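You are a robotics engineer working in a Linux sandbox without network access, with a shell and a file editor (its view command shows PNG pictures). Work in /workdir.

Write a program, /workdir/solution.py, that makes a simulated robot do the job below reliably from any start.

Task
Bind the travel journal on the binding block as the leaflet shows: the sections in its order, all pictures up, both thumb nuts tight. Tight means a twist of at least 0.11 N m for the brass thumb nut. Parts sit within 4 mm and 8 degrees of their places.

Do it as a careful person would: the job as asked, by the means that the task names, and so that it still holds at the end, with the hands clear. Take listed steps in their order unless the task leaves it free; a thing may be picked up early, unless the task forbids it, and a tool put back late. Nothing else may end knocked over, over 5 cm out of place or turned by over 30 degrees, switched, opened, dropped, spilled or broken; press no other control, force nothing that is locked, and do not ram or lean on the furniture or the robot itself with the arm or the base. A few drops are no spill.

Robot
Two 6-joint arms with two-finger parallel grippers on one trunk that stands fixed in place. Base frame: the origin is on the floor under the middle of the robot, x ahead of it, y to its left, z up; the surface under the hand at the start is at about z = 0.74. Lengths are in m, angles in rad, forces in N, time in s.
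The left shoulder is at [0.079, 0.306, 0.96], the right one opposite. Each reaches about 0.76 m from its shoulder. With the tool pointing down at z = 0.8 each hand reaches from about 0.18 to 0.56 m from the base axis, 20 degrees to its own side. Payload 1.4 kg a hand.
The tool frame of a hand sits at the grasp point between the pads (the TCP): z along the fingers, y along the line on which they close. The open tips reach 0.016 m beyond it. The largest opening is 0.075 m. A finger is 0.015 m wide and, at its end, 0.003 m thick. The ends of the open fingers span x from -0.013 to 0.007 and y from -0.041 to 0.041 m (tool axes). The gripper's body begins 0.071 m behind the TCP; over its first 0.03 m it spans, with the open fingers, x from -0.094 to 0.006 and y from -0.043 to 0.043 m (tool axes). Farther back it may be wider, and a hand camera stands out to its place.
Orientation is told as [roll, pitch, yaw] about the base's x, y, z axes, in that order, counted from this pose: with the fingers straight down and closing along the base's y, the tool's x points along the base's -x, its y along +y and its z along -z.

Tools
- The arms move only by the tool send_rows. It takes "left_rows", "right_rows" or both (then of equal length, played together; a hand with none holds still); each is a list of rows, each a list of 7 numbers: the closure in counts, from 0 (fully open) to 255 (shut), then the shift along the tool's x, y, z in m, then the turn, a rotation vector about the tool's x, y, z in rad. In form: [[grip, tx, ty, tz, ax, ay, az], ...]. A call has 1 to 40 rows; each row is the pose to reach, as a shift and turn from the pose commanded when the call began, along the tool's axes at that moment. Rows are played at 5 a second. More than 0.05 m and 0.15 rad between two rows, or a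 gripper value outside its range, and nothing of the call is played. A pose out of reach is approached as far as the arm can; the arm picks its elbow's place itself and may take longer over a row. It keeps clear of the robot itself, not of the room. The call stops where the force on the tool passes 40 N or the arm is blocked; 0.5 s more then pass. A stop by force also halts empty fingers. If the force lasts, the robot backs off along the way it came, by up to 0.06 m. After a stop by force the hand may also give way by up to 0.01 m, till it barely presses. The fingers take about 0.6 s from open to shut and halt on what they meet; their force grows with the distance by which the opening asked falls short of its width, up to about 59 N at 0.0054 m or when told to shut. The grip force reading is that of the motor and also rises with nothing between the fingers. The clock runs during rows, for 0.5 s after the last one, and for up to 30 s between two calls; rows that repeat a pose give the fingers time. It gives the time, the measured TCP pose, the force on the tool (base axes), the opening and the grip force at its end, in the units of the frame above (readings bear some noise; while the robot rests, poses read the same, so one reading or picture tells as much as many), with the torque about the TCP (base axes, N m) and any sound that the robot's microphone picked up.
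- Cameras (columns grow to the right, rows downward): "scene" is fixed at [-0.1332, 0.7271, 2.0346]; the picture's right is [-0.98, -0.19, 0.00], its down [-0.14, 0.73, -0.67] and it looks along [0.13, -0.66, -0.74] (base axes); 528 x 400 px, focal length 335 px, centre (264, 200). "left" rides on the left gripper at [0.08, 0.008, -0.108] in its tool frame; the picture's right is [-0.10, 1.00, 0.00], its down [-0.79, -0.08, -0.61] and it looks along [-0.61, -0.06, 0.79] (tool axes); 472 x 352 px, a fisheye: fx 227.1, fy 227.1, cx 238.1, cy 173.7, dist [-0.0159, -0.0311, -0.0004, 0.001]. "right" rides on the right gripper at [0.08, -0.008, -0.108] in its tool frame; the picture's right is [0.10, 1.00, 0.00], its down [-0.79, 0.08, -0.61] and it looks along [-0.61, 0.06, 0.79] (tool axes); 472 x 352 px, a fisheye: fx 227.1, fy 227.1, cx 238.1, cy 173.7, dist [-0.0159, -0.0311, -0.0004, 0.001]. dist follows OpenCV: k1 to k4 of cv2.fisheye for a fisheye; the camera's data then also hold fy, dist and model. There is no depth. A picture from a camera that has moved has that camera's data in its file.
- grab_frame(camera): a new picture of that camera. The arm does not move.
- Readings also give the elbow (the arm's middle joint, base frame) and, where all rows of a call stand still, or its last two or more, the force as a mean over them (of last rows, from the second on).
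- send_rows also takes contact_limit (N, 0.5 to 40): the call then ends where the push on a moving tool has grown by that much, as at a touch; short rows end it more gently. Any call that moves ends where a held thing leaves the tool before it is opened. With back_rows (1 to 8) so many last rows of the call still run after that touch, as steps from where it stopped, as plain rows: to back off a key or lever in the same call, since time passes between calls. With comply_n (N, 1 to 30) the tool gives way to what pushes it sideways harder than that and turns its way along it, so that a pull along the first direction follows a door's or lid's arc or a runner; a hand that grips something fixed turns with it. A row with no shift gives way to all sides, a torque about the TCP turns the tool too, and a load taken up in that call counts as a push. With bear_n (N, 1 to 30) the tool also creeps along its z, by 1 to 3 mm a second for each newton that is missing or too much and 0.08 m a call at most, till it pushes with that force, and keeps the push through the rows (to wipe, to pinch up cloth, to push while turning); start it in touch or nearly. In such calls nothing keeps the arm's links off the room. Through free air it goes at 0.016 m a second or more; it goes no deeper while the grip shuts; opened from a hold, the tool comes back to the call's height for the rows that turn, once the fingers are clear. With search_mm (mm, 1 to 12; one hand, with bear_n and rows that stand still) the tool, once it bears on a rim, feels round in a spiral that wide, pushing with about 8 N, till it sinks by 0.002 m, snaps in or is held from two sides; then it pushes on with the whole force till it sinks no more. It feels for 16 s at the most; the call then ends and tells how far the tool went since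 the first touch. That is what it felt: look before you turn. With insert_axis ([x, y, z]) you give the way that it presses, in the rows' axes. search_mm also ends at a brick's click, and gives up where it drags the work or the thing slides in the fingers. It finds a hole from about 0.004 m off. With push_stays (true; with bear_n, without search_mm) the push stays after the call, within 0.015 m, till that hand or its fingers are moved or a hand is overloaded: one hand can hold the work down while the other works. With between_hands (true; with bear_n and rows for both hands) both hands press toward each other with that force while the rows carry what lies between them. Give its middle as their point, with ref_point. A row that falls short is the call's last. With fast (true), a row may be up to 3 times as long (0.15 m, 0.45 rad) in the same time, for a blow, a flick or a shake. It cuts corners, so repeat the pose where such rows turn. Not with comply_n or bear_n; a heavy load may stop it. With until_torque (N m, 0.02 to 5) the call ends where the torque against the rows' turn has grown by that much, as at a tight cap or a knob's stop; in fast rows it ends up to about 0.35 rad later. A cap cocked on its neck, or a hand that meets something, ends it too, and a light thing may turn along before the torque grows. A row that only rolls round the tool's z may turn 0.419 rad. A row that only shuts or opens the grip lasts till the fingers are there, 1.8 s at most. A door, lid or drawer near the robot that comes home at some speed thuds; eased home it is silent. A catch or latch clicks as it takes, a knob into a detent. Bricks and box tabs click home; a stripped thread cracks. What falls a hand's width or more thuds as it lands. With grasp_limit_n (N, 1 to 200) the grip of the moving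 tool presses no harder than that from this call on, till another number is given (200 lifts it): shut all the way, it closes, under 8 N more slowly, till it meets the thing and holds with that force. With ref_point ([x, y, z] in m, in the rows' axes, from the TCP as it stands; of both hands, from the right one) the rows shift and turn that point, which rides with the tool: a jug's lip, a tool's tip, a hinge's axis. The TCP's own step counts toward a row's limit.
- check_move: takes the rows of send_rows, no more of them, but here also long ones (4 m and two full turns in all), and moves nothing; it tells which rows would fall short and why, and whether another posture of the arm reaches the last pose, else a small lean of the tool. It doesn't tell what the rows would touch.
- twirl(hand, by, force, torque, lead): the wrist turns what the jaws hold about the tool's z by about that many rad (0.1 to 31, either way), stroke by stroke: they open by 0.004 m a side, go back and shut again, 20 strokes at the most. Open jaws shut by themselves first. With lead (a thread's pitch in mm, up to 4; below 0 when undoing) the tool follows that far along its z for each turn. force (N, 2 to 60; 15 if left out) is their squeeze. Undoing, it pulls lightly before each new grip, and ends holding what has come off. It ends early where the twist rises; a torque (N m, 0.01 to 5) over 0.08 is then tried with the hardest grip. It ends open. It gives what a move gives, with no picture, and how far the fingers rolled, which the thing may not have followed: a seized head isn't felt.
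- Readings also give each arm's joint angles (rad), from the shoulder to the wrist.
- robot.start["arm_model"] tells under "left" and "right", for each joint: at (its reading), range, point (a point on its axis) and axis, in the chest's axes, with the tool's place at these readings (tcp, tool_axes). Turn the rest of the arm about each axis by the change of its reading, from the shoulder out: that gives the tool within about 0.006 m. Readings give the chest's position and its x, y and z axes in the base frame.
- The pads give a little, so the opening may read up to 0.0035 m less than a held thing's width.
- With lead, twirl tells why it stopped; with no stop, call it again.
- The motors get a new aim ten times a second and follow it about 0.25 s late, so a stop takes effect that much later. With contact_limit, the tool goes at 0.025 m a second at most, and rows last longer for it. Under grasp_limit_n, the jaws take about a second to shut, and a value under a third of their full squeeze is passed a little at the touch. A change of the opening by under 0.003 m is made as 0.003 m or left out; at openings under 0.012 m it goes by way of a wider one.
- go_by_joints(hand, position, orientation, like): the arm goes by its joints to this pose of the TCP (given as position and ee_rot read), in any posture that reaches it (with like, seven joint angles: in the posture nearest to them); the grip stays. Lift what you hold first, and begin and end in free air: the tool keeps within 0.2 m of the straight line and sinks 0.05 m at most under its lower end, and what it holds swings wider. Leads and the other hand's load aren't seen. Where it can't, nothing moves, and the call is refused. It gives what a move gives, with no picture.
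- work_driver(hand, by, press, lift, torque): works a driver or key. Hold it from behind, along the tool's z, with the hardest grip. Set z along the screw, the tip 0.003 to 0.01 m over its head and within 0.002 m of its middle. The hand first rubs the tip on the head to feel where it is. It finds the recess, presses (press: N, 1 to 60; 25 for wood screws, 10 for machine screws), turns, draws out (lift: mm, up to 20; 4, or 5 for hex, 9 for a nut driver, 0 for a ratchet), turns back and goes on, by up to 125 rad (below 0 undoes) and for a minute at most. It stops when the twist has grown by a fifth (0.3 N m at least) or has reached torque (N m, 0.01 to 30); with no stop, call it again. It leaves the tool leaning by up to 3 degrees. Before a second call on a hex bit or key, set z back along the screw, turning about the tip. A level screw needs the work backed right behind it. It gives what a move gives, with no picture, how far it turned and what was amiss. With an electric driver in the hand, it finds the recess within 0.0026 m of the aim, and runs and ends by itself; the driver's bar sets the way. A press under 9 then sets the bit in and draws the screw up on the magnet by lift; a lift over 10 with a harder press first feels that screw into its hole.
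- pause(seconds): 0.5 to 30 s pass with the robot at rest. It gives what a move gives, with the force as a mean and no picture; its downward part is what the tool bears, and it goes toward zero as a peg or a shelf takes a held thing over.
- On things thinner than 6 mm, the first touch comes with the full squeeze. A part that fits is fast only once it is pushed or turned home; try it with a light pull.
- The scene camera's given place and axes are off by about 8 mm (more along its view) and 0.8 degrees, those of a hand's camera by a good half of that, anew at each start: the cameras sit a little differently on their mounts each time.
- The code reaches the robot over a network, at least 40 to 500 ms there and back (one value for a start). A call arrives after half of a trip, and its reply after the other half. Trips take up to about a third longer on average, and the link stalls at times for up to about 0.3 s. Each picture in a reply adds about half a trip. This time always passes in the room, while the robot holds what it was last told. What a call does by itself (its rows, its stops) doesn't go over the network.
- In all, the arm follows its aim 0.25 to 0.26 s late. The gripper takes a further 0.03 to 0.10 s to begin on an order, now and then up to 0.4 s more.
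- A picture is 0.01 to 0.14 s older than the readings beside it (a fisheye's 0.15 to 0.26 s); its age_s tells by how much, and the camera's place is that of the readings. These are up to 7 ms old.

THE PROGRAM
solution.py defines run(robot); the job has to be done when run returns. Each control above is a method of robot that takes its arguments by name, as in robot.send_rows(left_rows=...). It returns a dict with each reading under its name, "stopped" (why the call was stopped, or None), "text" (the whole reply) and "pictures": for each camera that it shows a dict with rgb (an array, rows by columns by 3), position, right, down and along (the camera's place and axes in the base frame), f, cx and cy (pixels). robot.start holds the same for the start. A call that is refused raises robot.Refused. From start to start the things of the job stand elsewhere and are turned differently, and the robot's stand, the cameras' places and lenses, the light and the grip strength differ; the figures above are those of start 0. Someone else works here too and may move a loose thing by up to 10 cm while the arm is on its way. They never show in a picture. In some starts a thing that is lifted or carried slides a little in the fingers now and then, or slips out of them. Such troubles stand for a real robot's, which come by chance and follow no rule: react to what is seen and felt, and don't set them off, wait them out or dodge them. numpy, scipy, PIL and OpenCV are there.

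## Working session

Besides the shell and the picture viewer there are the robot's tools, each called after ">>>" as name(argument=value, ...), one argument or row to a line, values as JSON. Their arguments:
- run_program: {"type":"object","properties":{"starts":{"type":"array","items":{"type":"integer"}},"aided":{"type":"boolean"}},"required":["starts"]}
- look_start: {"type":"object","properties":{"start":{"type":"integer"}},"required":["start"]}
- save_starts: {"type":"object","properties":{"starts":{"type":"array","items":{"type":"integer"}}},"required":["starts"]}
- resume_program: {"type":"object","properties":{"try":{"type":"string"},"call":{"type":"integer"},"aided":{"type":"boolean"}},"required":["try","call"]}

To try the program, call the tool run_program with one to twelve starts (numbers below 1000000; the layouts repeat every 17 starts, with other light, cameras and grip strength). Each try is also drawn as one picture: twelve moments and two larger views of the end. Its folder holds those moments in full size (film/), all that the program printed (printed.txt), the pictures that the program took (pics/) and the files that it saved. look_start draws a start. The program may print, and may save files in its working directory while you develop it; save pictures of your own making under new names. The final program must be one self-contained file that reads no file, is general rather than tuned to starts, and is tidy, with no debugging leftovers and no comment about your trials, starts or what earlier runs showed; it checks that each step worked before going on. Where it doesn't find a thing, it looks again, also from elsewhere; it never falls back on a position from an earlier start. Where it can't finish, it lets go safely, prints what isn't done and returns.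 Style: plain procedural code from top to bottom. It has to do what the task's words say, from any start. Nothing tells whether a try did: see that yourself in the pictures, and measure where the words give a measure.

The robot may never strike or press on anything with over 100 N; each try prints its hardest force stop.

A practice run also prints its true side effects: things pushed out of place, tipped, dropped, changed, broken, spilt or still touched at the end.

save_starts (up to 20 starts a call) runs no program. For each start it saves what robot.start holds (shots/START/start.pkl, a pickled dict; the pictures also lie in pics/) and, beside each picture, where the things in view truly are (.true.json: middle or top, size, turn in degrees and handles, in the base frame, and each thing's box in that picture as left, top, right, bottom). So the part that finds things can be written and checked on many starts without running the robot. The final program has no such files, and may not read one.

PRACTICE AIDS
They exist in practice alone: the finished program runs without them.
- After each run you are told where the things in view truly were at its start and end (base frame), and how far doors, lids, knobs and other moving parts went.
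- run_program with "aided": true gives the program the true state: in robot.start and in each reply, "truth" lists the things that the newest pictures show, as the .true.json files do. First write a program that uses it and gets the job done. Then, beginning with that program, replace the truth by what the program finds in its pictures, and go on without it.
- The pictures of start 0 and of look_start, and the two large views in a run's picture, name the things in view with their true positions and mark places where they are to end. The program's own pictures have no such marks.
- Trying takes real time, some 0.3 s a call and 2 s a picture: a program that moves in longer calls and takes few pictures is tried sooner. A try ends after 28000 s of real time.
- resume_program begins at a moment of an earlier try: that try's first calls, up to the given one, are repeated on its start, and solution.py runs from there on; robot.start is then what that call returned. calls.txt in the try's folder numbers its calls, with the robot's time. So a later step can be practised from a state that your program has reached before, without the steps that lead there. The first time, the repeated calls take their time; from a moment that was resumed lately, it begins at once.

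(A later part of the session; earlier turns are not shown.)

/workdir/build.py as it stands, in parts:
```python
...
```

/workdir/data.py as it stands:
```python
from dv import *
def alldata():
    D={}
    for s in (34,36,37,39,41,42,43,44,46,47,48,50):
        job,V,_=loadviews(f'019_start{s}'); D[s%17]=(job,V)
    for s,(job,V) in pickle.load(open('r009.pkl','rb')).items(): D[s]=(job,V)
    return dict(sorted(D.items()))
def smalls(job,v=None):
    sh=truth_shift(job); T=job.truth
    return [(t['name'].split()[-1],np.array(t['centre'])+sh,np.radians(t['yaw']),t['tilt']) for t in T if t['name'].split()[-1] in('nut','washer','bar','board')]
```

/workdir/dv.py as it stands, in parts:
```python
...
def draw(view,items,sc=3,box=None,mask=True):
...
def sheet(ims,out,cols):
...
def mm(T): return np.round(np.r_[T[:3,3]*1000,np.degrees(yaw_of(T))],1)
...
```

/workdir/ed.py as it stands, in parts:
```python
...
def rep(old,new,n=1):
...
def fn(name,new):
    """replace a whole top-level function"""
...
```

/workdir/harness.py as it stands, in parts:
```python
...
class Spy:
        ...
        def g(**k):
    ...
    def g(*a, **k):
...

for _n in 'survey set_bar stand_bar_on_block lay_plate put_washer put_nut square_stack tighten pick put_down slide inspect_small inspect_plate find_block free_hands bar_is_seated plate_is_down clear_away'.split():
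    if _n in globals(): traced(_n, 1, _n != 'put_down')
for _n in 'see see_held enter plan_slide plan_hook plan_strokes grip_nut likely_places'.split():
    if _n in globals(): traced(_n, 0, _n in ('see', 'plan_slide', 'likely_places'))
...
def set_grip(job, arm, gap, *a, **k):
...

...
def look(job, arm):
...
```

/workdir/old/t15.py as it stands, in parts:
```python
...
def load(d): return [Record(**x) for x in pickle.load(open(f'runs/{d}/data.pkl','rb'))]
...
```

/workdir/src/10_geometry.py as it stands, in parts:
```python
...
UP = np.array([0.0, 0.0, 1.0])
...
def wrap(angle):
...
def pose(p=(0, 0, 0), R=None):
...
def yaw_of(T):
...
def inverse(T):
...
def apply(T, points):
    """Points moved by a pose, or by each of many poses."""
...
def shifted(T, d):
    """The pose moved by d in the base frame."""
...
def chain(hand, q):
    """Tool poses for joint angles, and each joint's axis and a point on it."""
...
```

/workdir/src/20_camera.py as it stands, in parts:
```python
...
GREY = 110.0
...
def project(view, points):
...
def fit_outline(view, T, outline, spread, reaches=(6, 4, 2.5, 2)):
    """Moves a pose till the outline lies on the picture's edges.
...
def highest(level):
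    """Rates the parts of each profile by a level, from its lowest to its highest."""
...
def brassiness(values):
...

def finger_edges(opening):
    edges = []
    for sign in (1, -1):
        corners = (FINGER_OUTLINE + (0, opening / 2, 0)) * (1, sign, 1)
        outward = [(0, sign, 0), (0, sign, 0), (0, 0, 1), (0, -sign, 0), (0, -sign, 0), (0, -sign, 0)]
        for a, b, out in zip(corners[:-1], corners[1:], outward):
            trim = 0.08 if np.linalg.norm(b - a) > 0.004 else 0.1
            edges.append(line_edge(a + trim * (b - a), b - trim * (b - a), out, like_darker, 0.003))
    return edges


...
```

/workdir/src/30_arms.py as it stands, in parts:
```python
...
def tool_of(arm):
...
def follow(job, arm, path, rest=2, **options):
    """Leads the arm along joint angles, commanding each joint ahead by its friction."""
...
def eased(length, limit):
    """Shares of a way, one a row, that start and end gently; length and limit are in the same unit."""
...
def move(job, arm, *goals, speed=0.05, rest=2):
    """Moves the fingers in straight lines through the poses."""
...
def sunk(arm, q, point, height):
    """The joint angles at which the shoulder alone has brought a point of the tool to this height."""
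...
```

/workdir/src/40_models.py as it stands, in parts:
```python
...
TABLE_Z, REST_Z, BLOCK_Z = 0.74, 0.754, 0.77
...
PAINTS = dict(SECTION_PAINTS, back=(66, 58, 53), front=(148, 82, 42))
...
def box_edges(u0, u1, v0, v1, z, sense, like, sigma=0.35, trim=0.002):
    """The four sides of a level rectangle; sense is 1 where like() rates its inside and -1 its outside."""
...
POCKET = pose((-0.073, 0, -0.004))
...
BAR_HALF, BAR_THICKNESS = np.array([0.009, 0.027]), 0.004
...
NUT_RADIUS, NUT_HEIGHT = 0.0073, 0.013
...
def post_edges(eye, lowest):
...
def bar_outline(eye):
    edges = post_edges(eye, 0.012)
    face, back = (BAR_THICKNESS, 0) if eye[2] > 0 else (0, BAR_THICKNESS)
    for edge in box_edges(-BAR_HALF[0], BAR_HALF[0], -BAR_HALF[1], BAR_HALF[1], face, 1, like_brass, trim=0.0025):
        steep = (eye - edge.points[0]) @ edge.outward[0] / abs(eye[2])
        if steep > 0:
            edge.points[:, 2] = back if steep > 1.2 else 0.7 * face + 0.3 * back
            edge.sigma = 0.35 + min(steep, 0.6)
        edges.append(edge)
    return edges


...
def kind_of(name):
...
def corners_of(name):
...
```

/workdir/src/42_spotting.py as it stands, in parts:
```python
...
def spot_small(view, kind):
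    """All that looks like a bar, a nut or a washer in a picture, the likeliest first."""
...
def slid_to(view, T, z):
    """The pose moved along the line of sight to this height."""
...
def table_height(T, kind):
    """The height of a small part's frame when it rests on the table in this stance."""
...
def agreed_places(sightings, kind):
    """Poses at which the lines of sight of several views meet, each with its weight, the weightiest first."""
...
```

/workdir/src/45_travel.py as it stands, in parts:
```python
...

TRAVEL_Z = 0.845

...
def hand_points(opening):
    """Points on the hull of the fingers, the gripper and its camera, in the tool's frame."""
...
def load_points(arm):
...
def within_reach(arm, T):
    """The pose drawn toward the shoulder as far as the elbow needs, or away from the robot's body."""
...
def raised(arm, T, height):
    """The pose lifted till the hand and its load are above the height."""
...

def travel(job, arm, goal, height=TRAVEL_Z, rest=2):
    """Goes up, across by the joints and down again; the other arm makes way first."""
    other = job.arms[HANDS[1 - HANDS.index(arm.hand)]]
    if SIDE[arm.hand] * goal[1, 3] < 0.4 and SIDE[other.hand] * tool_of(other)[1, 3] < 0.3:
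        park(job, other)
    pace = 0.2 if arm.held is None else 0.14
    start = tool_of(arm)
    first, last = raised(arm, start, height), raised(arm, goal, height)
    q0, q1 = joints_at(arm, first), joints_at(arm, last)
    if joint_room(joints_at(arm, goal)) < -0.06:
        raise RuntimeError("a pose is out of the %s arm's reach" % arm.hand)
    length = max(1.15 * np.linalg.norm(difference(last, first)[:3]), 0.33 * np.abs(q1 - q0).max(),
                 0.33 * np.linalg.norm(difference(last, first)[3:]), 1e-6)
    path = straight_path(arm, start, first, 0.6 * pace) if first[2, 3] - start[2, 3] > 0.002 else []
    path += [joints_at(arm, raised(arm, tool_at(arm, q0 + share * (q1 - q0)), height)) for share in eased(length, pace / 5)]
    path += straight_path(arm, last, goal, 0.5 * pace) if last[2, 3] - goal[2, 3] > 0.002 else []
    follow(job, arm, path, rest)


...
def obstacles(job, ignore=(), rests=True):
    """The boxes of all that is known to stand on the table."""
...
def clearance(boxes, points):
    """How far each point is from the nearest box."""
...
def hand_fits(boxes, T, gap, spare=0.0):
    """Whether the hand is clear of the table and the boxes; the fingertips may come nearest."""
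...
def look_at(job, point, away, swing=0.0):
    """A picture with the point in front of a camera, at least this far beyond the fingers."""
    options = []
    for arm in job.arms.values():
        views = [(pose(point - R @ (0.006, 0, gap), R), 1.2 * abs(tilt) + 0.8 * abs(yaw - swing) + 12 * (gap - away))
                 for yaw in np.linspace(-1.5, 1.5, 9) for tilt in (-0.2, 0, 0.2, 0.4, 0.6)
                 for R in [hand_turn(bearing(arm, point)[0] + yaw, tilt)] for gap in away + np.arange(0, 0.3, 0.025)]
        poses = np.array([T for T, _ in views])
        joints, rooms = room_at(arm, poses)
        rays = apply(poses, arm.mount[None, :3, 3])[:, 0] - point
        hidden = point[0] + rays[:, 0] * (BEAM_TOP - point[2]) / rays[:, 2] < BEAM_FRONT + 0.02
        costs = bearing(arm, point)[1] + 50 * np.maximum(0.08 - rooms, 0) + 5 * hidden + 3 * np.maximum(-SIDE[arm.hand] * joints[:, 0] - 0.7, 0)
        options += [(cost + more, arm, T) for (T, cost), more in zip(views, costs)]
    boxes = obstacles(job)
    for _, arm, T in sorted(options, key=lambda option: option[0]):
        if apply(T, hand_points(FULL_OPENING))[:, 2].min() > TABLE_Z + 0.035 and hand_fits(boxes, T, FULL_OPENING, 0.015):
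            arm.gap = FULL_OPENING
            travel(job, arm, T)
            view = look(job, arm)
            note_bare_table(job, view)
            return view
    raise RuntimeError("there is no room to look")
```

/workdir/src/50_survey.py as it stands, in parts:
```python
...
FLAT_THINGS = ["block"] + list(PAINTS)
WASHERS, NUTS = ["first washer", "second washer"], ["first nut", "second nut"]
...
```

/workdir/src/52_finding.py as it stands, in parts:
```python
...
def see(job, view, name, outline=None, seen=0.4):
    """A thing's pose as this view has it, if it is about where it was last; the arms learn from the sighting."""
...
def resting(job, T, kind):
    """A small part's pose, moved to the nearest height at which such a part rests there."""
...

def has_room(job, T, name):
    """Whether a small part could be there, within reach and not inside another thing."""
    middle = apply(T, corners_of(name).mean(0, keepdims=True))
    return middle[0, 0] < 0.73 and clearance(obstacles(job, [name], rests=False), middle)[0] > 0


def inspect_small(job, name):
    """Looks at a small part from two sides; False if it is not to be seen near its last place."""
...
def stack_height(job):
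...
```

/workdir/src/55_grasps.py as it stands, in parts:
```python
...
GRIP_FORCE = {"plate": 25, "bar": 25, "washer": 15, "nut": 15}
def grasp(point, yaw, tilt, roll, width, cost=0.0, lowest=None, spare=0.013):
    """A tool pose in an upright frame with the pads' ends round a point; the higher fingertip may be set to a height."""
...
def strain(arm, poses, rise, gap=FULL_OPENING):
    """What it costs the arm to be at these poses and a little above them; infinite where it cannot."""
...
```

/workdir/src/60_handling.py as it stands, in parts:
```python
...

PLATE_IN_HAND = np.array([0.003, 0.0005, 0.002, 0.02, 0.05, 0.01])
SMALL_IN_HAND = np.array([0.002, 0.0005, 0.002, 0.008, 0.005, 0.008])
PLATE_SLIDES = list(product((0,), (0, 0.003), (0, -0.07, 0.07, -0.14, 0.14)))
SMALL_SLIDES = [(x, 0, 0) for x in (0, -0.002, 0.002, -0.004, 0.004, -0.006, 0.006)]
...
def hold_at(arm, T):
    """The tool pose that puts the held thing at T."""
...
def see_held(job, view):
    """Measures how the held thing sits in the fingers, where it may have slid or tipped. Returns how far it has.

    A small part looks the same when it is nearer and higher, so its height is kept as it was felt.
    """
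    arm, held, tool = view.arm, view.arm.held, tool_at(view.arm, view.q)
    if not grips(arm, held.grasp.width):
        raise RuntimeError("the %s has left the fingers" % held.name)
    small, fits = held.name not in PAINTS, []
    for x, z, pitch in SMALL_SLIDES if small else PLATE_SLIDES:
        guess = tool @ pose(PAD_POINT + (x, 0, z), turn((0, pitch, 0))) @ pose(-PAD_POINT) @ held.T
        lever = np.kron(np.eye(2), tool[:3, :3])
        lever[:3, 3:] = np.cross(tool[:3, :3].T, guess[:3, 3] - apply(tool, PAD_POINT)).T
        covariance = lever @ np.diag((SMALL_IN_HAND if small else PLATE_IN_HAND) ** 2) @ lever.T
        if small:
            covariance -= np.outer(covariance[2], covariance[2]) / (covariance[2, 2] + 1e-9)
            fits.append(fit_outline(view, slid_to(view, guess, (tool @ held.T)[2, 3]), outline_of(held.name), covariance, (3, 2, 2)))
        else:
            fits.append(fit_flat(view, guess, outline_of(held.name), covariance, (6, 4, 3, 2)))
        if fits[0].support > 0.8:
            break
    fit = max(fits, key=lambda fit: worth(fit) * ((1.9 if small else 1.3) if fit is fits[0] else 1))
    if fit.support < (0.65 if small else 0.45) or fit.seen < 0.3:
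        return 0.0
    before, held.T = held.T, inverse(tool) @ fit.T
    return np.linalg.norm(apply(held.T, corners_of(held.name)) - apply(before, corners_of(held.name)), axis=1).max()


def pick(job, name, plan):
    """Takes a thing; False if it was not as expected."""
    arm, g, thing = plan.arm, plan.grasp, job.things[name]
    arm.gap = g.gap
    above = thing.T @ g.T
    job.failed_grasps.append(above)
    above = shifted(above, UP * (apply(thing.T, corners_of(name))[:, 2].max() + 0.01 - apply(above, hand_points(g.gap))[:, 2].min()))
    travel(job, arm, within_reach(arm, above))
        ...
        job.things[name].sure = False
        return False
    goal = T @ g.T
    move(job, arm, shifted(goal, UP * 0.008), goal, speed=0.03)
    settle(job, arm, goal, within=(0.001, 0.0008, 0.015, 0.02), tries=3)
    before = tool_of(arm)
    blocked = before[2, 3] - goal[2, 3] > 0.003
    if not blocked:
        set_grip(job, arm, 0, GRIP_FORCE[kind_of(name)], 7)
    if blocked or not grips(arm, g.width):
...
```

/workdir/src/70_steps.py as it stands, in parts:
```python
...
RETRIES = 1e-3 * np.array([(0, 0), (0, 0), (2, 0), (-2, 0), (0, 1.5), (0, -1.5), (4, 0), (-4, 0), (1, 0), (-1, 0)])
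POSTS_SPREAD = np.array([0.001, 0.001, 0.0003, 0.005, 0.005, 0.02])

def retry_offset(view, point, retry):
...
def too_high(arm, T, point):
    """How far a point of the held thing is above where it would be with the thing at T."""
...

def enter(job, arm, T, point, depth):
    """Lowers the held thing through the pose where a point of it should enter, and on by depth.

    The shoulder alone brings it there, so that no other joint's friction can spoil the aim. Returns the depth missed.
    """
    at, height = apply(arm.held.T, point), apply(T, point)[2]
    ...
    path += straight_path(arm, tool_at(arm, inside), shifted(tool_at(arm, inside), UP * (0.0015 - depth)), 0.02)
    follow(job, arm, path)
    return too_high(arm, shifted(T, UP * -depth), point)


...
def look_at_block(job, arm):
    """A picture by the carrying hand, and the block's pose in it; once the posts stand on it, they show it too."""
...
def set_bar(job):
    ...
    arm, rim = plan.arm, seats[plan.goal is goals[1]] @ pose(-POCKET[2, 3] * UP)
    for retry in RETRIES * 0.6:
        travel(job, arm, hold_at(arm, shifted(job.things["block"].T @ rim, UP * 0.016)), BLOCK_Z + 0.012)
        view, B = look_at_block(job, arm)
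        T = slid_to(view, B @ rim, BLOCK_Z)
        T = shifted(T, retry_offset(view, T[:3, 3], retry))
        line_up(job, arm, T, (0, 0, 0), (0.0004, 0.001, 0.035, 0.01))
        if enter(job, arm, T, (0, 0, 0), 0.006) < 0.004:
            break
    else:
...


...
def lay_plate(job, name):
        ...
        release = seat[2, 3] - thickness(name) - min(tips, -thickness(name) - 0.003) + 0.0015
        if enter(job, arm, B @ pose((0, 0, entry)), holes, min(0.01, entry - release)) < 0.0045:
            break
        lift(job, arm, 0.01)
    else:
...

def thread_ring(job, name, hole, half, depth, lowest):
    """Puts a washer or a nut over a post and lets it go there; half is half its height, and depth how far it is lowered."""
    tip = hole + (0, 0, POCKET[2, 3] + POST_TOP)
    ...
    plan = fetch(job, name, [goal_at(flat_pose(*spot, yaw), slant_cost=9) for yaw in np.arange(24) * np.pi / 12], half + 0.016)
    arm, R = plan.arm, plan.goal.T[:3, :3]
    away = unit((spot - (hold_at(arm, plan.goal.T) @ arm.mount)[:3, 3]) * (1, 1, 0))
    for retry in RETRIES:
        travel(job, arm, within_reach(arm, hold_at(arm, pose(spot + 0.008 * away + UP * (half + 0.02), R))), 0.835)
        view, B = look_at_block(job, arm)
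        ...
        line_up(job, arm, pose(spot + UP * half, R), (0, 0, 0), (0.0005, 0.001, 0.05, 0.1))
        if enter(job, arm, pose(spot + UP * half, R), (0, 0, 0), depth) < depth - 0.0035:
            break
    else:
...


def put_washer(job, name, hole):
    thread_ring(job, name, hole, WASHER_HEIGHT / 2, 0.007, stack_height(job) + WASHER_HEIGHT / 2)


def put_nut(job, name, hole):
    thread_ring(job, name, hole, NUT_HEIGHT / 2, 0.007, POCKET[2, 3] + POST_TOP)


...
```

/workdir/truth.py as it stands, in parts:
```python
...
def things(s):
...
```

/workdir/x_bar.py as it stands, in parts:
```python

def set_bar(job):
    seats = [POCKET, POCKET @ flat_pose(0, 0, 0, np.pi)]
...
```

```bash
cd /workdir && sed -n '/^def material_fit/,/^def fit_small/p' src/42_spotting.py; cat > bv2.py <<'E'
from dv import *
V=pickle.load(open('bv.pkl','rb'))
for v in V: v.image=v.rgb.astype(np.float32)/GREY
def like_inner(values):
    """Rates the parts of each profile by their nearness to the colour in which all the profiles begin."""
    return highest(-np.linalg.norm(values-np.median(values[:,:3],(0,1)),axis=-1))
def like_shiny(values):
    return highest(brassiness(values)+2.5*np.maximum(values[...,1]-1.8,0))
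def make(like,near=None,spacing=0.004):
    def outline(eye):
        edges = post_edges(eye, 0.012)
        face, back = (BAR_THICKNESS, 0) if eye[2] > 0 else (0, BAR_THICKNESS)
        for edge in box_edges(-BAR_HALF[0], BAR_HALF[0], -BAR_HALF[1], BAR_HALF[1], face, 1, like, trim=0.0025):
            steep = (eye - edge.points[0]) @ edge.outward[0] / abs(eye[2])
            if steep > 0:
                edge.points[:, 2] = back if steep > 1.2 else (0.7 * face + 0.3 * back if near is None else near*back+(1-near)*face)
                edge.sigma = 0.35 + min(steep, 0.6)
            edges.append(edge)
        return edges
    return outline
def fit(v,outs):
    sp=np.array([.003,.003,.0003 if v.held else .001,.01,.01,.06])
    return max((fit_outline(v,v.guess,o,sp,(5,3,2,2)) for o in outs),key=worth)
if __name__=='__main__':
  for name,outs in (('brass',[make(like_brass)]),('any',[make(like_any)]),('inner',[make(like_inner)]),('shiny',[make(like_shiny)]),('inner2',[make(like_inner,0),make(like_inner,1)]),('shiny2',[make(like_shiny,0),make(like_shiny,1)])):
    F=[fit(v,outs) for v in V]
    e=np.array([np.degrees(wrap(2*(yaw_of(f.T)-np.radians(v.true['yaw'])))/2) for f,v in zip(F,V)]); s=np.array([f.support for f in F]); h=np.array([v.held for v in V])
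    print(name,*[f'| yaw rms {np.sqrt(np.mean(np.minimum(e[m]**2,25))):.2f} p90 {np.percentile(abs(e[m]),90):.1f} sup {np.median(s[m]):.2f} p10 {np.percentile(s[m],10):.2f}' for m in (h,~h)])
  e=np.array([np.degrees(wrap(2*(yaw_of(v.guess)-np.radians(v.true['yaw'])))/2) for v in V]); print('run time',np.sqrt(np.mean(np.minimum(e[h]**2,25))))
E
python bv2.py
```

```text
def material_fit(view, T, kind):
    """How well the colours on and round a small part at this pose suit it, from 0 to 1."""
    def shown(points):
        pixels = project(view, apply(T, points))
        return sample(view.image, pixels)[sample(view.clear, pixels) > 0.99]

    eye = apply(inverse(T), view.T[:3, 3])
    if kind == "bar":
        inside, outside = shown(BAR_INSIDE), shown(BAR_OUTSIDE)
    else:
        half, radius = (NUT_HEIGHT / 2, NUT_RADIUS) if kind == "nut" else (WASHER_HEIGHT / 2, WASHER_RADIUS)
        side = ring(radius, 0, 24)
        inside = shown(np.vstack([ring(0.69 * radius, np.copysign(half, eye[2]))]
                                 + [side[unit(side) @ unit(eye * (1, 1, 0)) > 0.6]] * (kind == "nut")))
        outside = shown(ring(2 * radius, 0))
    if len(inside) < 4 or len(outside) < 4:
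        return 0.0
    if kind == "washer":
        red, green, blue = np.median(inside, 0)
        tan = step_up((green / red - 0.69) / 0.06) * step_up((0.73 - blue / red) / 0.1)
        return tan * (1 - brass_share(inside).mean())
    glare = 0.7 * (inside[:, 1] * GREY > 215)
    return float(np.clip(1.5 * (np.maximum(brass_share(inside), glare).mean() - brass_share(outside).mean()), 0, 1))


def fit_small(view, T, kind, spread=STANDING):
brass | yaw rms 1.07 p90 1.8 sup 0.81 p10 0.72 | yaw rms 0.86 p90 1.4 sup 0.86 p10 0.78
any | yaw rms 1.28 p90 2.1 sup 0.83 p10 0.73 | yaw rms 0.71 p90 1.0 sup 0.87 p10 0.75
inner | yaw rms 1.24 p90 2.1 sup 0.81 p10 0.72 | yaw rms 0.80 p90 1.0 sup 0.86 p10 0.70
shiny | yaw rms 1.07 p90 1.8 sup 0.81 p10 0.73 | yaw rms 0.77 p90 1.3 sup 0.87 p10 0.77
inner2 | yaw rms 1.21 p90 2.0 sup 0.85 p10 0.75 | yaw rms 0.65 p90 1.0 sup 0.88 p10 0.75
shiny2 | yaw rms 1.03 p90 1.6 sup 0.86 p10 0.79 | yaw rms 0.62 p90 1.0 sup 0.89 p10 0.78
run time 1.4314355695766399
```

```bash
cd /workdir && cat > bv3.py <<'E'
from bv2 import *
outs=[make(like_shiny,0),make(like_shiny,1)]
last=None
for v in V:
    f=fit(v,outs); e=np.degrees(wrap(2*(yaw_of(f.T)-np.radians(v.true['yaw'])))/2)
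    if v.run!=last: print('\n'+v.run,end=': '); last=v.run
    print(f"{v.n}{'h' if v.held else ''} {e:.1f}({f.support:.2f},{v.true['tilt']})",end=' ')
E
python bv3.py
```

```text
020_start14: 40 -0.7(0.88,0) 42 -0.6(0.89,0) 44 -0.8(0.96,0) 50h 0.7(0.96,1) 53h -0.9(0.93,0) 55h -0.1(0.94,2) 61h 0.4(0.91,1) 
020_start16: 71 -0.8(0.99,0) 73 -1.1(0.82,0) 75 -0.6(0.82,0) 79h 0.6(0.89,1) 82h 1.7(0.88,2) 84h -0.6(0.86,3) 90h -0.3(0.82,4) 96 -0.3(0.74,0) 98 -0.8(0.73,0) 102 -1.4(0.80,0) 
020_start5: 41 -0.2(0.92,0) 43 0.3(0.82,0) 45 0.2(0.99,0) 52h 0.4(0.99,0) 55h -1.1(0.87,1) 57h -0.3(0.79,3) 63h 0.2(0.81,3) 76 -0.1(0.93,0) 78 0.1(0.87,0) 
020_start6: 41 -0.4(0.96,0) 43 -0.5(0.80,0) 45 -0.2(0.96,0) 49h -0.4(0.81,1) 52h 0.0(0.80,2) 54h 0.4(0.93,2) 60h 0.6(0.86,1) 70 0.3(0.90,0) 72 0.3(0.78,0) 
022_start14: 40 -0.7(0.89,0) 42 -0.4(0.88,0) 44 -0.5(0.97,0) 48h 0.4(0.94,1) 51h -0.9(0.90,0) 56h 0.9(0.85,1) 61h -0.0(0.86,5) 71 -0.5(0.94,0) 73 0.5(0.79,0) 
022_start16: 71 -0.7(0.99,0) 73 -0.9(0.81,0) 75 -0.6(0.87,0) 81h 0.3(0.73,1) 102h -1.5(0.73,2) 105h -1.8(0.81,3) 114h -0.4(0.76,2) 119 -0.9(0.72,0) 138 0.4(0.62,0) 202 1.3(0.61,0) 309 -0.5(0.90,0) 
022_start5: 41 -0.2(0.92,0) 43 0.1(0.80,0) 45 -0.4(0.97,0) 50h 0.2(0.95,1) 53h -0.9(0.88,1) 58h -0.7(0.79,1) 63h 0.7(0.88,1) 116 -0.0(0.97,0) 118 0.0(0.89,0) 
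022_start6: 41 -0.4(0.97,0) 43 -0.5(0.84,0) 45 0.5(0.98,0) 49h 0.2(0.79,1) 52h -0.4(0.79,5) 57h -0.5(0.87,3) 62h -0.6(0.75,5) 84 0.3(0.86,0) 86 -0.3(0.80,0) 
026_start14: 40 -0.7(0.86,0) 42 -0.8(0.89,0) 44 -0.3(0.98,0) 49h 0.3(0.94,1) 52h 0.1(0.90,0) 54h 0.4(0.89,0) 60 -1.0(0.96,0) 64h -0.5(0.91,1) 86 0.5(0.90,0) 88 0.0(0.80,0) 
026_start16: 71 -0.2(0.99,0) 73 -1.0(0.84,0) 75 -0.4(1.00,0) 80h -1.0(0.82,1) 83h -3.5(0.87,2) 85h -2.2(0.87,2) 91 -0.8(1.00,0) 93 0.1(0.98,0) 95 -1.0(0.86,0) 
026_start2: 41 0.4(0.94,0) 43 -0.2(0.93,0) 45 1.2(0.92,0) 52h 1.0(0.90,1) 54h 1.0(0.88,1) 56h 0.8(0.84,1) 63 0.0(0.92,0) 70h 0.1(0.83,1) 147 0.1(0.86,0) 149 0.5(0.82,0) 
026_start6: 41 -0.2(0.94,0) 43 -0.3(0.87,0) 45 0.1(0.94,0) 49h -0.2(0.97,1) 51h -2.4(0.81,1) 53h -1.3(0.81,1) 59 0.0(0.86,0) 66h 1.0(0.80,1) 88 -0.4(0.90,0) 90 -0.2(0.77,0) 
027_start14: 40 -0.3(0.86,0) 42 -0.8(0.84,0) 44 -0.9(0.98,0) 48h -0.5(0.95,0) 51h 0.8(0.89,0) 53h 0.4(0.84,0) 59 0.4(0.98,0) 63h 0.3(0.88,1) 129 0.2(0.84,4) 
027_start16: 71 -1.4(1.00,0) 73 -0.9(0.78,0) 75 -0.5(0.97,0) 81h -0.5(0.85,1) 84h -2.8(0.80,1) 86h -2.5(0.84,1) 92 -0.5(0.98,0) 96h -1.0(0.86,1) 
027_start2: 41 0.4(0.96,0) 43 0.5(0.89,0) 45 1.0(0.94,0) 50h 0.6(0.91,1) 52h 0.5(0.89,2) 54h 0.2(0.80,2) 61 -1.1(0.93,0) 68h -0.1(0.94,1) 141 -0.2(0.80,0) 
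027_start9: 41 0.7(0.88,0) 43 -0.9(0.87,0) 45 -1.1(0.96,0) 50h -0.2(0.80,1) 52h -0.4(0.70,3) 54h -0.9(0.79,3) 60 -0.6(0.74,0) 66h 1.3(0.77,1) 129 -0.4(0.88,0) 
```

```bash
cd /workdir
grep -n "travel(" src/*.py | grep -v "def travel" | cut -c1-170; sed -n '/^def slid_to/,/^$/p;/^def table_height/,/^$/p;/^def agreed_places/,$p' src/42_spotting.py
```

```text
src/45_travel.py:74:    travel(job, arm, hand_pose(0.24, 0.45 * side, 0.93, 0.6 * side), rest=0)
src/45_travel.py:162:            travel(job, arm, T)
src/50_survey.py:15:        travel(job, arm, pose((0.45, 0.41 * side, 1.13), turn((0, 0, yaw * side)) @ turn((0, pitch, 0)) @ TOOL_DOWN), rest=1)
src/50_survey.py:78:            travel(job, arm, within_reach(arm, shifted(T, offset)))
src/60_handling.py:59:    travel(job, arm, within_reach(arm, above))
src/60_handling.py:95:    travel(job, arm, within_reach(arm, hold_at(arm, shifted(goal.T, UP * 0.015))))
src/60_handling.py:128:    travel(job, arm, within_reach(arm, shifted(hook.first, UP * rise)))
src/70_steps.py:74:    travel(job, plan.arm, within_reach(plan.arm, hold_at(plan.arm, shifted(plan.goal.T, UP * 0.015))))
src/70_steps.py:89:        travel(job, arm, hold_at(arm, shifted(job.things["block"].T @ rim, UP * 0.016)), BLOCK_Z + 0.012)
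src/70_steps.py:127:        travel(job, arm, beside(arm, hold_at(arm, B @ pose((0, 0, entry + 0.008))), B), B[2, 3] + entry)
src/70_steps.py:159:        travel(job, arm, within_reach(arm, hold_at(arm, pose(spot + 0.008 * away + UP * (half + 0.02), R))), 0.835)
src/70_steps.py:197:    travel(job, arm, shifted(B @ plan.grasp.T, UP * 0.048))
src/80_screwing.py:61:    travel(job, arm, shifted(round_nut(middle, plan.high, plan.tilt), UP * 0.02))
def slid_to(view, T, z):
    """The pose moved along the line of sight to this height."""
    ray = T[:3, 3] - view.T[:3, 3]
    return shifted(T, ray * (z - T[2, 3]) / ray[2])

def table_height(T, kind):
    """The height of a small part's frame when it rests on the table in this stance."""
    lying = abs(T[2, 2]) < 0.7
    return TABLE_Z + {"bar": 0.009 * lying, "nut": NUT_RADIUS if lying else NUT_HEIGHT / 2, "washer": WASHER_HEIGHT / 2}[kind]

def agreed_places(sightings, kind):
    """Poses at which the lines of sight of several views meet, each with its weight, the weightiest first."""
    places = []
    while sightings and len(places) < 5:
        eyes = np.array([view.T[:3, 3] for view, _ in sightings])
        rays = unit(np.array([fit.T[:3, 3] for _, fit in sightings]) - eyes)
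        merits = np.array([fit.merit for _, fit in sightings]) ** 3
        options = []
        for view, fit in sightings:
            for rise in np.arange(0, 0.075, 0.001):
                T = slid_to(view, fit.T, table_height(fit.T, kind) + rise)
                misses = np.linalg.norm(np.cross(T[:3, 3] - eyes, rays), axis=1)
                weight = merits @ np.exp(-0.5 * (misses / 0.002) ** 2) * (1 - 3 * rise) + 0.3 * fit.merit ** 3
                options.append(Record(T=T, weight=weight, misses=misses))
        places.append(max(options, key=lambda option: option.weight))
        sightings = [s for s, miss in zip(sightings, places[-1].misses) if miss > 0.008]
    return places
```

```bash
cd /workdir && python - <<'E'
from ed import *
# glare on the bar's base
rep('''def finger_edges(opening):''','''def like_shiny(values):
    """Rates brass that may be burnt out by the light."""
    return highest(brassiness(values) + 2.5 * np.maximum(values[..., 1] - 1.8, 0))


def finger_edges(opening):''')
rep("face, 1, like_brass, trim=0.0025)","face, 1, like_shiny, trim=0.0025)")
rep('''PLATE_IN_HAND = np.array([0.003, 0.0005, 0.002, 0.02, 0.05, 0.01])
SMALL_IN_HAND = np.array([0.002, 0.0005, 0.002, 0.008, 0.005, 0.008])
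''','''# How far a held thing may have shifted and turned along the tool's axes.
LOOSENESS = {"plate": (0.003, 0.0005, 0.002, 0.02, 0.05, 0.01), "bar": (0.002, 0.0005, 0.002, 0.005, 0.005, 0.02),
             "washer": (0.002, 0.0005, 0.002, 0.008, 0.005, 0.008), "nut": (0.002, 0.0005, 0.002, 0.008, 0.005, 0.008)}
''')
rep("np.diag((SMALL_IN_HAND if small else PLATE_IN_HAND) ** 2)","np.diag(LOOSENESS[kind_of(held.name)]) ** 2")
# travel height
rep("TRAVEL_Z = 0.845","TRAVEL_Z = 0.855")
fn('raised','''def raised(arm, T):
    """The pose lifted till the hand and its load are above all things."""
    return within_reach(arm, shifted(T, UP * max(TRAVEL_Z - apply(T, load_points(arm))[:, 2].min(), 0)))''')
rep("def travel(job, arm, goal, height=TRAVEL_Z, rest=2):","def travel(job, arm, goal, rest=2):")
rep("raised(arm, start, height), raised(arm, goal, height)","raised(arm, start), raised(arm, goal)")
rep("share * (q1 - q0)), height))","share * (q1 - q0))))")
rep("UP * (half + 0.02), R))), 0.835)","UP * (half + 0.02), R))))")
# looking
rep("options += [(cost + more, arm, T) for (T, cost), more in zip(views, costs)]","options += [(cost + more, arm, T) for (T, cost), more, room in zip(views, costs, rooms) if room > -0.04]")
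fn('has_room','''def has_room(job, T, name):
    """Whether a small part could be there: within reach, not in the air and not inside another thing."""
    middle = apply(T, corners_of(name).mean(0, keepdims=True))
    boxes = obstacles(job, [name], rests=False)
    under = np.r_[middle[0, :2], apply(T, corners_of(name))[:, 2].min() - 0.025]
    borne_up = under[2] < TABLE_Z or clearance(boxes, under[None])[0] < 0.02
    return middle[0, 0] < 0.73 and abs(middle[0, 1]) < 0.62 and borne_up and clearance(boxes, middle)[0] > 0''')
# feeling the floor
rep('''def pick(job, name, plan):''','''def feel_floor(job, name, plan, view, T):
    """Touches what a low part lies on with the open fingers, as its height is hard to see. Returns its pose by that."""
    arm, goal, tips = plan.arm, T @ plan.grasp.T, hand_points(plan.grasp.gap)
    floor = T[2, 3] - table_height(T, kind_of(name)) + TABLE_Z
    over = apply(goal, tips)[:, 2].min() - floor
    if not -0.001 < over < 0.004:
        return T
    move(job, arm, shifted(goal, UP * 0.008), within_reach(arm, shifted(goal, UP * (-over - 0.006))), speed=0.03)
    felt = slid_to(view, T, T[2, 3] + apply(tool_of(arm), tips)[:, 2].min() - floor)
    job.things[name].T = slid_to(view, T, resting(job, felt, kind_of(name))[2, 3])
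    return job.things[name].T


def pick(job, name, plan):''')
rep('''        return False
    goal = T @ g.T
''','''        return False
    if name not in PAINTS:
        T = feel_floor(job, name, plan, view, T)
    goal = T @ g.T
''')
rep("set_grip(job, arm, 0, GRIP_FORCE[kind_of(name)], 7)","set_grip(job, arm, 0, GRIP_FORCE[kind_of(name)] * (1 + 7 * abs(g.point[0])), 7)")
# the bar
rep('''def set_bar(job):''','''def rub_in(job, arm, T):
    """Sets the held bar down at T, on the pocket's rim, and slides it about by the wrist. Returns whether it sank."""
    at, start = arm.held.T[:3, 3], arm.q + arm.play
    pressed = sunk(arm, start, at, T[2, 3] - 0.005)
    _, axes, points = chain(arm.hand, pressed)
    levers = np.cross(axes, T[:3, 3] - points)[:, :2].T * (0, 0, 0, 1, 1, 0)
    for rub in RUBS:
        end = pressed + np.linalg.pinv(levers) @ T[:2, :2] @ rub
        follow(job, arm, [start + share * (end - start) for share in eased(np.abs(end - start).max(), 0.005)])
        if too_high(arm, T, (0, 0, 0)) < -0.0026:
            return True
        start = end
    return False


def set_bar(job):''')
rep('''    for retry in RETRIES * 0.6:
        travel(job, arm, hold_at(arm, shifted(job.things["block"].T @ rim, UP * 0.016)), BLOCK_Z + 0.012)
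''','''    for retry in RETRIES[1:] * 0.6:
        travel(job, arm, hold_at(arm, shifted(job.things["block"].T @ rim, UP * 0.016)))
''')
rep('''(0.0004, 0.001, 0.035, 0.01))
        if enter(job, arm, T, (0, 0, 0), 0.006) < 0.004:''','''(0.0007, 0.001, 0.035, 0.008))
        if rub_in(job, arm, T):''')
rep('''POSTS_SPREAD = np''','''# Where to slide the bar on the pocket's rim: across its base and along it.
RUBS = 1e-3 * np.array([(0, 0), (3, 0), (-3, 0), (-3, 1.5), (3, 1.5), (3, -1.5), (-3, -1.5)])
POSTS_SPREAD = np''')
# plates
rep('''(0, 0, entry + 0.008))), B), B[2, 3] + entry)
        view, B = look_at_block(job, arm)
        B = shifted(B, retry_offset(view, apply(B, holes), retry))
''','''(0, 0, entry + 0.008))), B))
        view, B = look_at_block(job, arm)
        B = shifted(B, retry_offset(view, apply(B, holes), retry))
        travel(job, arm, within_reach(arm, hold_at(arm, B @ pose((0, 0, entry + 0.011)))), rest=0)
''')
rep('''        if enter(job, arm, B @ pose((0, 0, entry)), holes, min(0.01, entry - release)) < 0.0045:
            break
''','''        enter(job, arm, B @ pose((0, 0, entry)), holes, 0.01)
        see_held(job, look(job, arm))
        if too_high(arm, B @ pose((0, 0, entry)), holes) < -0.0055:
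            break
''')
rep('''def enter(job, arm, T, point, depth):
    """Lowers the held thing through the pose where a point of it should enter, and on by depth.

    The shoulder alone brings it there, so that no other joint's friction can spoil the aim. Returns the depth missed.
''','''def enter(job, arm, T, point, depth):
    """Lowers the held thing through the pose where a point of it should enter, and on by depth.

    The shoulder alone brings it there, so that no other joint's friction can spoil the aim.
''')
rep('''    follow(job, arm, path)
    return too_high(arm, shifted(T, UP * -depth), point)
''','''    follow(job, arm, path)
''')
rep('''        if enter(job, arm, pose(spot + UP * half, R), (0, 0, 0), depth) < depth - 0.0035:
''','''        enter(job, arm, pose(spot + UP * half, R), (0, 0, 0), 0.007)
        if too_high(arm, pose(spot + UP * half), (0, 0, 0)) < -0.003:
''')
rep('''def thread_ring(job, name, hole, half, depth, lowest):
    """Puts a washer or a nut over a post and lets it go there; half is half its height, and depth how far it is lowered."""''',
'''def feel_nut(job, arm, R):
    """Stands the held nut on the front cover for a moment, to learn how low it sits in the fingers."""
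    boxes, height = obstacles(job), stack_height(job) + NUT_HEIGHT / 2
    spots = [pose(apply(job.things["block"].T, (u, 0, height)), R) for u in np.arange(-0.045, 0.03, 0.015)]
    T = min(spots, key=lambda T: 9 * (not hand_fits(boxes, hold_at(arm, T), arm.opening + 0.004))
            + min(strain(arm, hold_at(arm, T)[None], 0.01)[0], 5))
    travel(job, arm, within_reach(arm, hold_at(arm, shifted(T, UP * 0.012))), rest=0)
    move(job, arm, within_reach(arm, hold_at(arm, shifted(T, UP * -0.005))), speed=0.02)
    view, lower = look(job, arm), too_high(arm, T, (0, 0, 0))
    nut = tool_of(arm) @ arm.held.T
    arm.held.T = inverse(tool_of(arm)) @ slid_to(view, nut, nut[2, 3] - lower + np.clip(lower / 2, -0.001, 0.001))
    see_held(job, view)


def thread_ring(job, name, hole, half, lowest):
    """Puts a washer or a nut over a post and lets it go there; half is half its height, and lowest where it comes to rest."""''')
rep('''    arm, R = plan.arm, plan.goal.T[:3, :3]
''','''    arm, R = plan.arm, plan.goal.T[:3, :3]
    if name in NUTS:
        feel_nut(job, arm, R)
''')
rep("WASHER_HEIGHT / 2, 0.007, stack","WASHER_HEIGHT / 2, stack")
rep("NUT_HEIGHT / 2, 0.007, POCKET","NUT_HEIGHT / 2, POCKET")
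E
sed -i "s/for _n in 'see see_held enter plan_slide/for _n in 'see see_held too_high rub_in feel_floor plan_slide/; s/'survey set_bar stand_bar_on_block/'survey feel_nut set_bar stand_bar_on_block/" harness.py; python build.py; cat dry.sh; bash dry.sh 2>&1 | cut -c1-200 | tail -40
```

```text
2653 lines
export OMP_NUM_THREADS=1; python dry.py 0 1 2 3 4 5 6 7 > v/d1.txt 2>&1 & python dry.py 8 9 10 11 12 13 14 16 > v/d2.txt 2>&1; wait; cat v/d1.txt v/d2.txt
0 ba:>R4.0[u0,t48,r0] (0.52,0.00) L1.2 | te:hook:green105/18 hook:blue122/30 hook:teal140/54 L1.8 | pi:hook:pink55/21 R0.9 | fr:R3.7[u73,t-33,r6] | wa:>R2.5[u0,t0,r0] (0.32,0.05) L1.7 | wa:>R2.1 (0.32
1 ba:>R1.5 (0.42,0.02) L0.1 | nu:>R3.5[u0,t45,r0] (0.34,-0.07) L0.4 | lt0:4.1 | lt0:4.1 2s
2 ba:>R2.9[u0,t24,r0] (0.51,0.04) L0.9 | te:hook:green80/0 hook:blue85/9 hook:teal90/30 L1.8 | pi:hook:pink85/24 R1.5 | fr:L3.9[u-73,t39,r6] | wa:>R2.2 (0.36,0.01) L1.2 | wa:>R1.7 (0.36,0.01) L0.6 | n
3 ba:>R1.8 (0.45,0.01) L0.1 | fr:R3.3[u33,t39,r-6] | wa:>R1.4 (0.35,0.00) L0.3 | wa:>R1.4 (0.35,0.00) L0.3 | nu:>R1.6 (0.35,0.00) L0.1 | nu:>R1.9 (0.35,0.00) L0.0 | lt0:4.1 | lt0:4.1 3s
4 ba:hook:bar15/NONE FAIL1 hook:bar15/NONE FAIL | wa:>R1.5 (0.32,-0.04) L1.3 | wa:>R1.8 (0.32,-0.04) L1.2 | nu:>R1.4 (0.32,-0.04) L0.1 | lt0:4.1 | lt0:4.1 6s
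5 ba:>R1.5 (0.36,0.01) L0.0 | ye:hook:teal15/0 hook:blue20/0 hook:green25/0 hook:yello35/42 L0.1 | or:hook:orang40/45 R0.9 | lt0:4.1 | lt0:4.1 2s
6 ba:>R1.6 (0.41,0.07) L0.0 | lt0:4.1 | lt0:4.1 2s
7 ba:>R2.7[u0,t24,r0] (0.51,0.02) L0.6 | te:hook:green55/0 hook:blue65/3 hook:teal75/21 L0.7 | pi:hook:pink60/15 R1.4 | fr:R5.1[u73,t39,r-9] | wa:>R1.9 (0.34,-0.06) L1.3 | wa:>R1.6 (0.34,-0.06) L0.9 |
8 ba:>R2.2[u0,t32,r0] (0.50,0.09) L0.1 | te:hook:green70/0 hook:blue80/3 hook:teal85/24 L0.3 | pi:hook:pink100/24 R2.0 | wa:>R1.4 (0.32,-0.01) L0.4 | wa:>R1.4 (0.32,-0.01) L0.4 | nu:>R2.5[u0,t37,r0] (
9 ba:>R2.5[u0,t40,r0] (0.49,0.14) L0.1 | pi:>R3.0[u33,t-33,r0] L0.2 | wa:>R1.4 (0.33,-0.03) L0.5 | wa:>R1.4 (0.33,-0.03) L0.5 | nu:>R1.4 (0.33,-0.03) L0.0 | lt0:4.1 | lt0:4.1 3s
10 ba:>R4.5[u0,t32,r0] (0.50,0.10) L0.2 | te:hook:green65/0 hook:blue75/3 hook:teal80/24 L0.3 | pi:hook:pink90/21 R1.8 | fr:L3.8[u-73,t39,r6] | wa:>R1.5 (0.37,0.04) L0.4 | wa:>R1.5 (0.37,0.04) L0.3 | 
11 ba:>R2.0 (0.36,0.07) L0.0 | ba:hook:back15/36 L1.2 | pu:>R2.5[u0,t-24,r0] R0.6 | re:>R2.3[u-18,t-12,r0] R0.6 | or:hook:orang25/42 >R2.8[u0,t-33,r0] R0.6 | nu:>R2.6[u0,t43,r0] (0.29,-0.01) R0.1 | lt
12 ba:>R2.5[u0,t-16,r0] (0.46,0.07) L0.1 | wa:>R1.4 (0.37,0.02) L0.3 | wa:>R1.4 (0.37,0.02) L0.3 | nu:>R1.5 (0.37,0.02) L0.0 | nu:>R2.4[u0,t37,r0] (0.37,0.02) L0.0 | lt0:4.1 | lt0:4.1 3s
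13 ba:>R2.7[u0,t32,r0] (0.51,0.07) L0.4 | te:hook:green65/0 hook:blue75/3 hook:teal80/24 L0.6 | pi:hook:pink105/24 R1.9 | fr:hook:front40/33 L2.1 | wa:>R1.6 (0.35,-0.01) L0.7 | wa:>R1.4 (0.35,-0.01) L
14 ba:>R1.5 (0.41,0.03) L0.0 | lt0:4.1 | lt0:4.1 2s
16 ba:>R2.3[u0,t32,r0] (0.40,0.13) L0.0 | wa:>R1.4 (0.36,-0.04) L0.4 | wa:>R1.4 (0.36,-0.04) L0.4 | nu:>R1.5 (0.36,-0.04) L0.0 | lt0:4.1 | lt0:4.1 3s
```

```bash
cd /workdir && python - <<'E'
from ed import *
rep('''        enter(job, arm, B @ pose((0, 0, entry)), holes, 0.01)
        see_held(job, look(job, arm))
        if too_high(arm, B @ pose((0, 0, entry)), holes) < -0.0055:
''','''        depth = np.clip(entry - release, 0.007, 0.01)
        enter(job, arm, B @ pose((0, 0, entry)), holes, depth)
        see_held(job, look(job, arm))
        if too_high(arm, B @ pose((0, 0, entry)), holes) < -0.55 * depth:
''')
E
cat dry.py; ls shots | tr '\n' ' '; ls runs | grep "start4$\|start21$\|start38$"
```

```text
# offline dry run of the planner: motions are replaced by teleports
import dv
from data import *
import time
D=alldata(); deg=np.degrees
def desc(p):
    g=p.grasp; R=g.T[:3,:3]
    return f"{p.arm.hand[0].upper()}{p.cost:.1f}"+(f"[u{g.point[0]*1e3:.0f},t{deg(g.tilt):.0f},r{deg(np.arcsin(R[2,1])):.0f}]" if p.cost>2.2 else '')
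def f_pick(job,name,plan):
    out.append(('>' if plan.goal.floor else '')+desc(plan)); plan.arm.held=Record(name=name); del job.things[name]; return True
def f_put(job,arm,goal):
    n=arm.held.name; arm.held=None; T=goal.T
    if n in PAINTS: job.things[n]=thing_at(levelled(T,REST_Z+thickness(n)))
    else:
        st=T if is_lying(T) else levelled(T@pose(R=turn((0,np.pi*(T[2,2]<0),0))),0)
        job.things[n]=thing_at(pose(np.r_[T[:2,3],goal.floor-TABLE_Z+table_height(st,kind_of(n))],st[:3,:3])); out.append(f'({T[0,3]:.2f},{T[1,3]:.2f}{"L" if is_lying(T) else ""})')
_hook=dv.plan_hook
def f_hook(job,name,c,d,l):
    h=_hook(job,name,c,d,l); out.append(f'hook:{name[:5]}{l*1e3:.0f}'+(f'/{deg(np.arccos(-h.first[2,2])):.0f}' if h else '/NONE')); return h
no=lambda *a,**k:None
dv.pick=f_pick; dv.put_down=f_put; dv.plan_hook=f_hook; dv.find=no; dv.travel=no; dv.move=no; dv.settle=no; dv.look_at_block=lambda job,arm:(None,job.things['block'].T); dv.hold_at=lambda arm,T:T; dv.within_reach=lambda arm,T:T
for s,(j0,V) in D.items():
    if len(sys.argv)>1 and str(s) not in sys.argv[1:]: continue
    t0=time.time(); job=Record(arms=j0.arms,things={n:thing_at(j0.things[n].T) for n in FLAT_THINGS},bare=np.zeros(TABLE_POINTS.shape[:2]),failed_grasps=[])
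    for a in job.arms.values(): a.held=None; a.berth=0.022
    job.rests={n:levelled(job.things[n].T,REST_Z) for n in PAINTS}
    for v in V:
        if v.tag.startswith('survey'): note_bare_table(job,v)
    if len(sys.argv)==2: cv2.imwrite('v/a.png',cv2.resize(job.bare[::-1,::-1].astype(np.uint8)*255,None,fx=2,fy=2))
    nn=list(NUTS); ww=list(WASHERS)
    for k,c,yaw,tilt in smalls(j0):
        if k=='bar': job.things['bar']=thing_at(flat_pose(*c[:2],c[2]-.0295,yaw)) if not tilt else thing_at(agreed_places([(v,f) for v in V if v.tag.startswith('survey') for f in spot_small(v,'bar')],'bar')[0].T)
        if k=='nut' and nn: job.things[nn.pop(0)]=thing_at(resting(job,pose(c),'nut') if not tilt else flat_pose(*c[:2],.74,yaw)@LYING_NUT)
        if k=='washer' and ww: job.things[ww.pop(0)]=thing_at(pose(np.r_[c[:2],.7585]))
    B=job.things['block'].T; line=[]
    for name in ['bar','back']+list(SECTION_PAINTS)+['front']+WASHERS+NUTS:
        out=[]
        if name=='bar':
            seat=POCKET; goals=[goal_at(B@POCKET@flat_pose(0,0,0,a),slant_cost=4) for a in (0,np.pi)]; rise=.03
            try: stand_bar_on_block(job,goals)
            except RuntimeError as e: out.append('FAIL1')
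        elif name in PAINTS: seat=pose((0,0,stack_height(job)+thickness(name))); goals=[goal_at(shifted(B@seat,UP*.013),slant_cost=1)]; rise=.05-seat[2,3]
        else:
            h=HOLES[int(name[0]=='s')]; seat=pose(h+(0,0,.0415 if 'wash' in name else .056)); goals=[goal_at(flat_pose(*apply(B,h+(0,0,.056)),a),slant_cost=9) for a in np.arange(24)*np.pi/12]; rise=.016
        try: dv.fetch(job,name,goals,rise).arm.held=None
        except RuntimeError as e: out=out[:5]+['FAIL']
        note_on_block(job,name,seat); line+=[name.split()[-1][:2]+':'+' '.join(out)]*(len(out)>1 or len(out[0])>4 or out[0]=='FAIL')
    for n in NUTS:
        try: p=plan_strokes(job,n); line.append(f'{p.arm.hand[0]}t{deg(p.tilt):.0f}:{p.high-p.low:.1f}')
        except RuntimeError: line.append('NOSTROKE')
    print(s,' | '.join(line),f'{time.time()-t0:.0f}s',flush=True)
0 1 10 11 12 13 14 15 16 2 3 4 5 6 7 8 9 005_start4
006_start4
009_start4
```

>>> look_start(
  start=4,
)

```text
time: 0.0
left_position: [0.276, 0.1863, 1.0217]
left_ee_rot: [-0.012, 0.002, -0.007]
left_contact_force: [0.6, 0.5, -0.2]
left_ft_torque: [0.02, 0.0, -0.01]
left_opening: 0.075
left_gripper_force: 0.0
left_joint angles: [0.405, 0.054, 0.0, 1.604, 1.482, 1.559, 0.398]
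left_elbow: [0.091, 0.287, 1.224]
right_position: [0.2805, -0.4302, 0.9573]
right_ee_rot: [-0.004, 0.021, -0.008]
right_contact_force: [0.6, 0.1, -0.1]
right_ft_torque: [0.01, 0.01, 0.03]
right_opening: 0.075
right_gripper_force: 0.0
right_joint angles: [-0.452, 0.106, 0.0, 1.806, 1.246, 1.583, -0.443]
right_elbow: [0.103, -0.3211, 1.223]
chest position: [0.0, -0.0002, 0.96]
chest axes: [[1.0, 0.0004, 0.0], [-0.0004, 1.0, 0.0], [0.0, 0.0, 1.0]]
pictures: runs/028_start4/pics/000_scene.png, runs/028_start4/pics/000_right.png, runs/028_start4/pics/000_left.png
```

View /workdir/runs/028_start4/pics/000_scene.png

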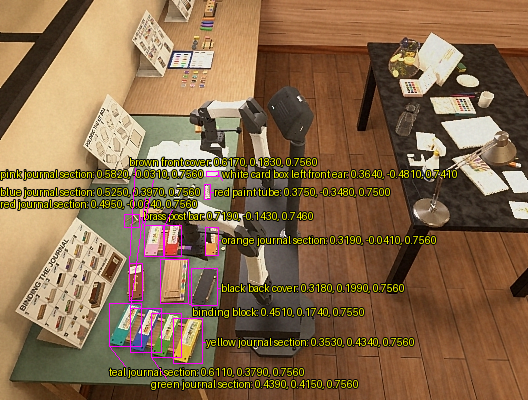

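```bash
cd /workdir && cat > l4.py <<'E'
import dv
from data import *
D=alldata(); j0,V=D[4]
print([(k,np.round(c,3),round(np.degrees(y)),t) for k,c,y,t in smalls(j0)])
T=agreed_places([(v,f) for v in V if v.tag.startswith('survey') for f in spot_small(v,'bar')],'bar')[0].T
print(np.round(T,3)); print({n:mm(j0.things[n].T) for n in FLAT_THINGS})
m=apply(T,(0,0,.03))
W=sorted(V,key=lambda v:np.linalg.norm(v.T[:3,3]-m))[:4]
ims=[draw(v,[(project(v,apply(T,corners_of('bar'))),(255,0,0))],sc=1.4,mask=False) for v in W]; sheet(ims,'v/a.png',2)
E
python l4.py
```

```text
[('bar', array([ 0.72, -0.14,  0.75]), 43, 97), ('nut', array([ 0.28, -0.19,  0.75]), 90, 0), ('nut', array([0.26, 0.01, 0.75]), 159, 0), ('washer', array([ 0.55, -0.21,  0.76]), 99, 0), ('washer', array([ 0.6 , -0.21,  0.76]), 99, 0), ('board', array([ 0.56, -0.21,  0.75]), -81, 0)]
[[-0.09 -0.67  0.74  0.69]
 [-0.08  0.74  0.66 -0.16]
 [-0.99  0.   -0.12  0.75]
 [ 0.    0.    0.    1.  ]]
{'block': array([450.2, 173.4, 770. , -85.7]), 'purple': array([405.2, -38.5, 758. , -87.8]), 'yellow': array([ 351.5,  433.6,  758. , -102.2]), 'teal': array([ 609.7,  378.1,  758. , -102.1]), 'red': array([492.7, -34.6, 758. , -87.8]), 'green': array([ 437.7,  415.2,  758. , -102.1]), 'pink': array([581.2, -30.5, 758. , -87.6]), 'blue': array([ 524.1,  396.8,  758. , -102. ]), 'orange': array([317.8, -42.3, 758. , -87.7]), 'back': array([ 317. ,  198.8,  757.5, -101.8]), 'front': array([615.7, 183.2, 757.5, -76.9])}
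```

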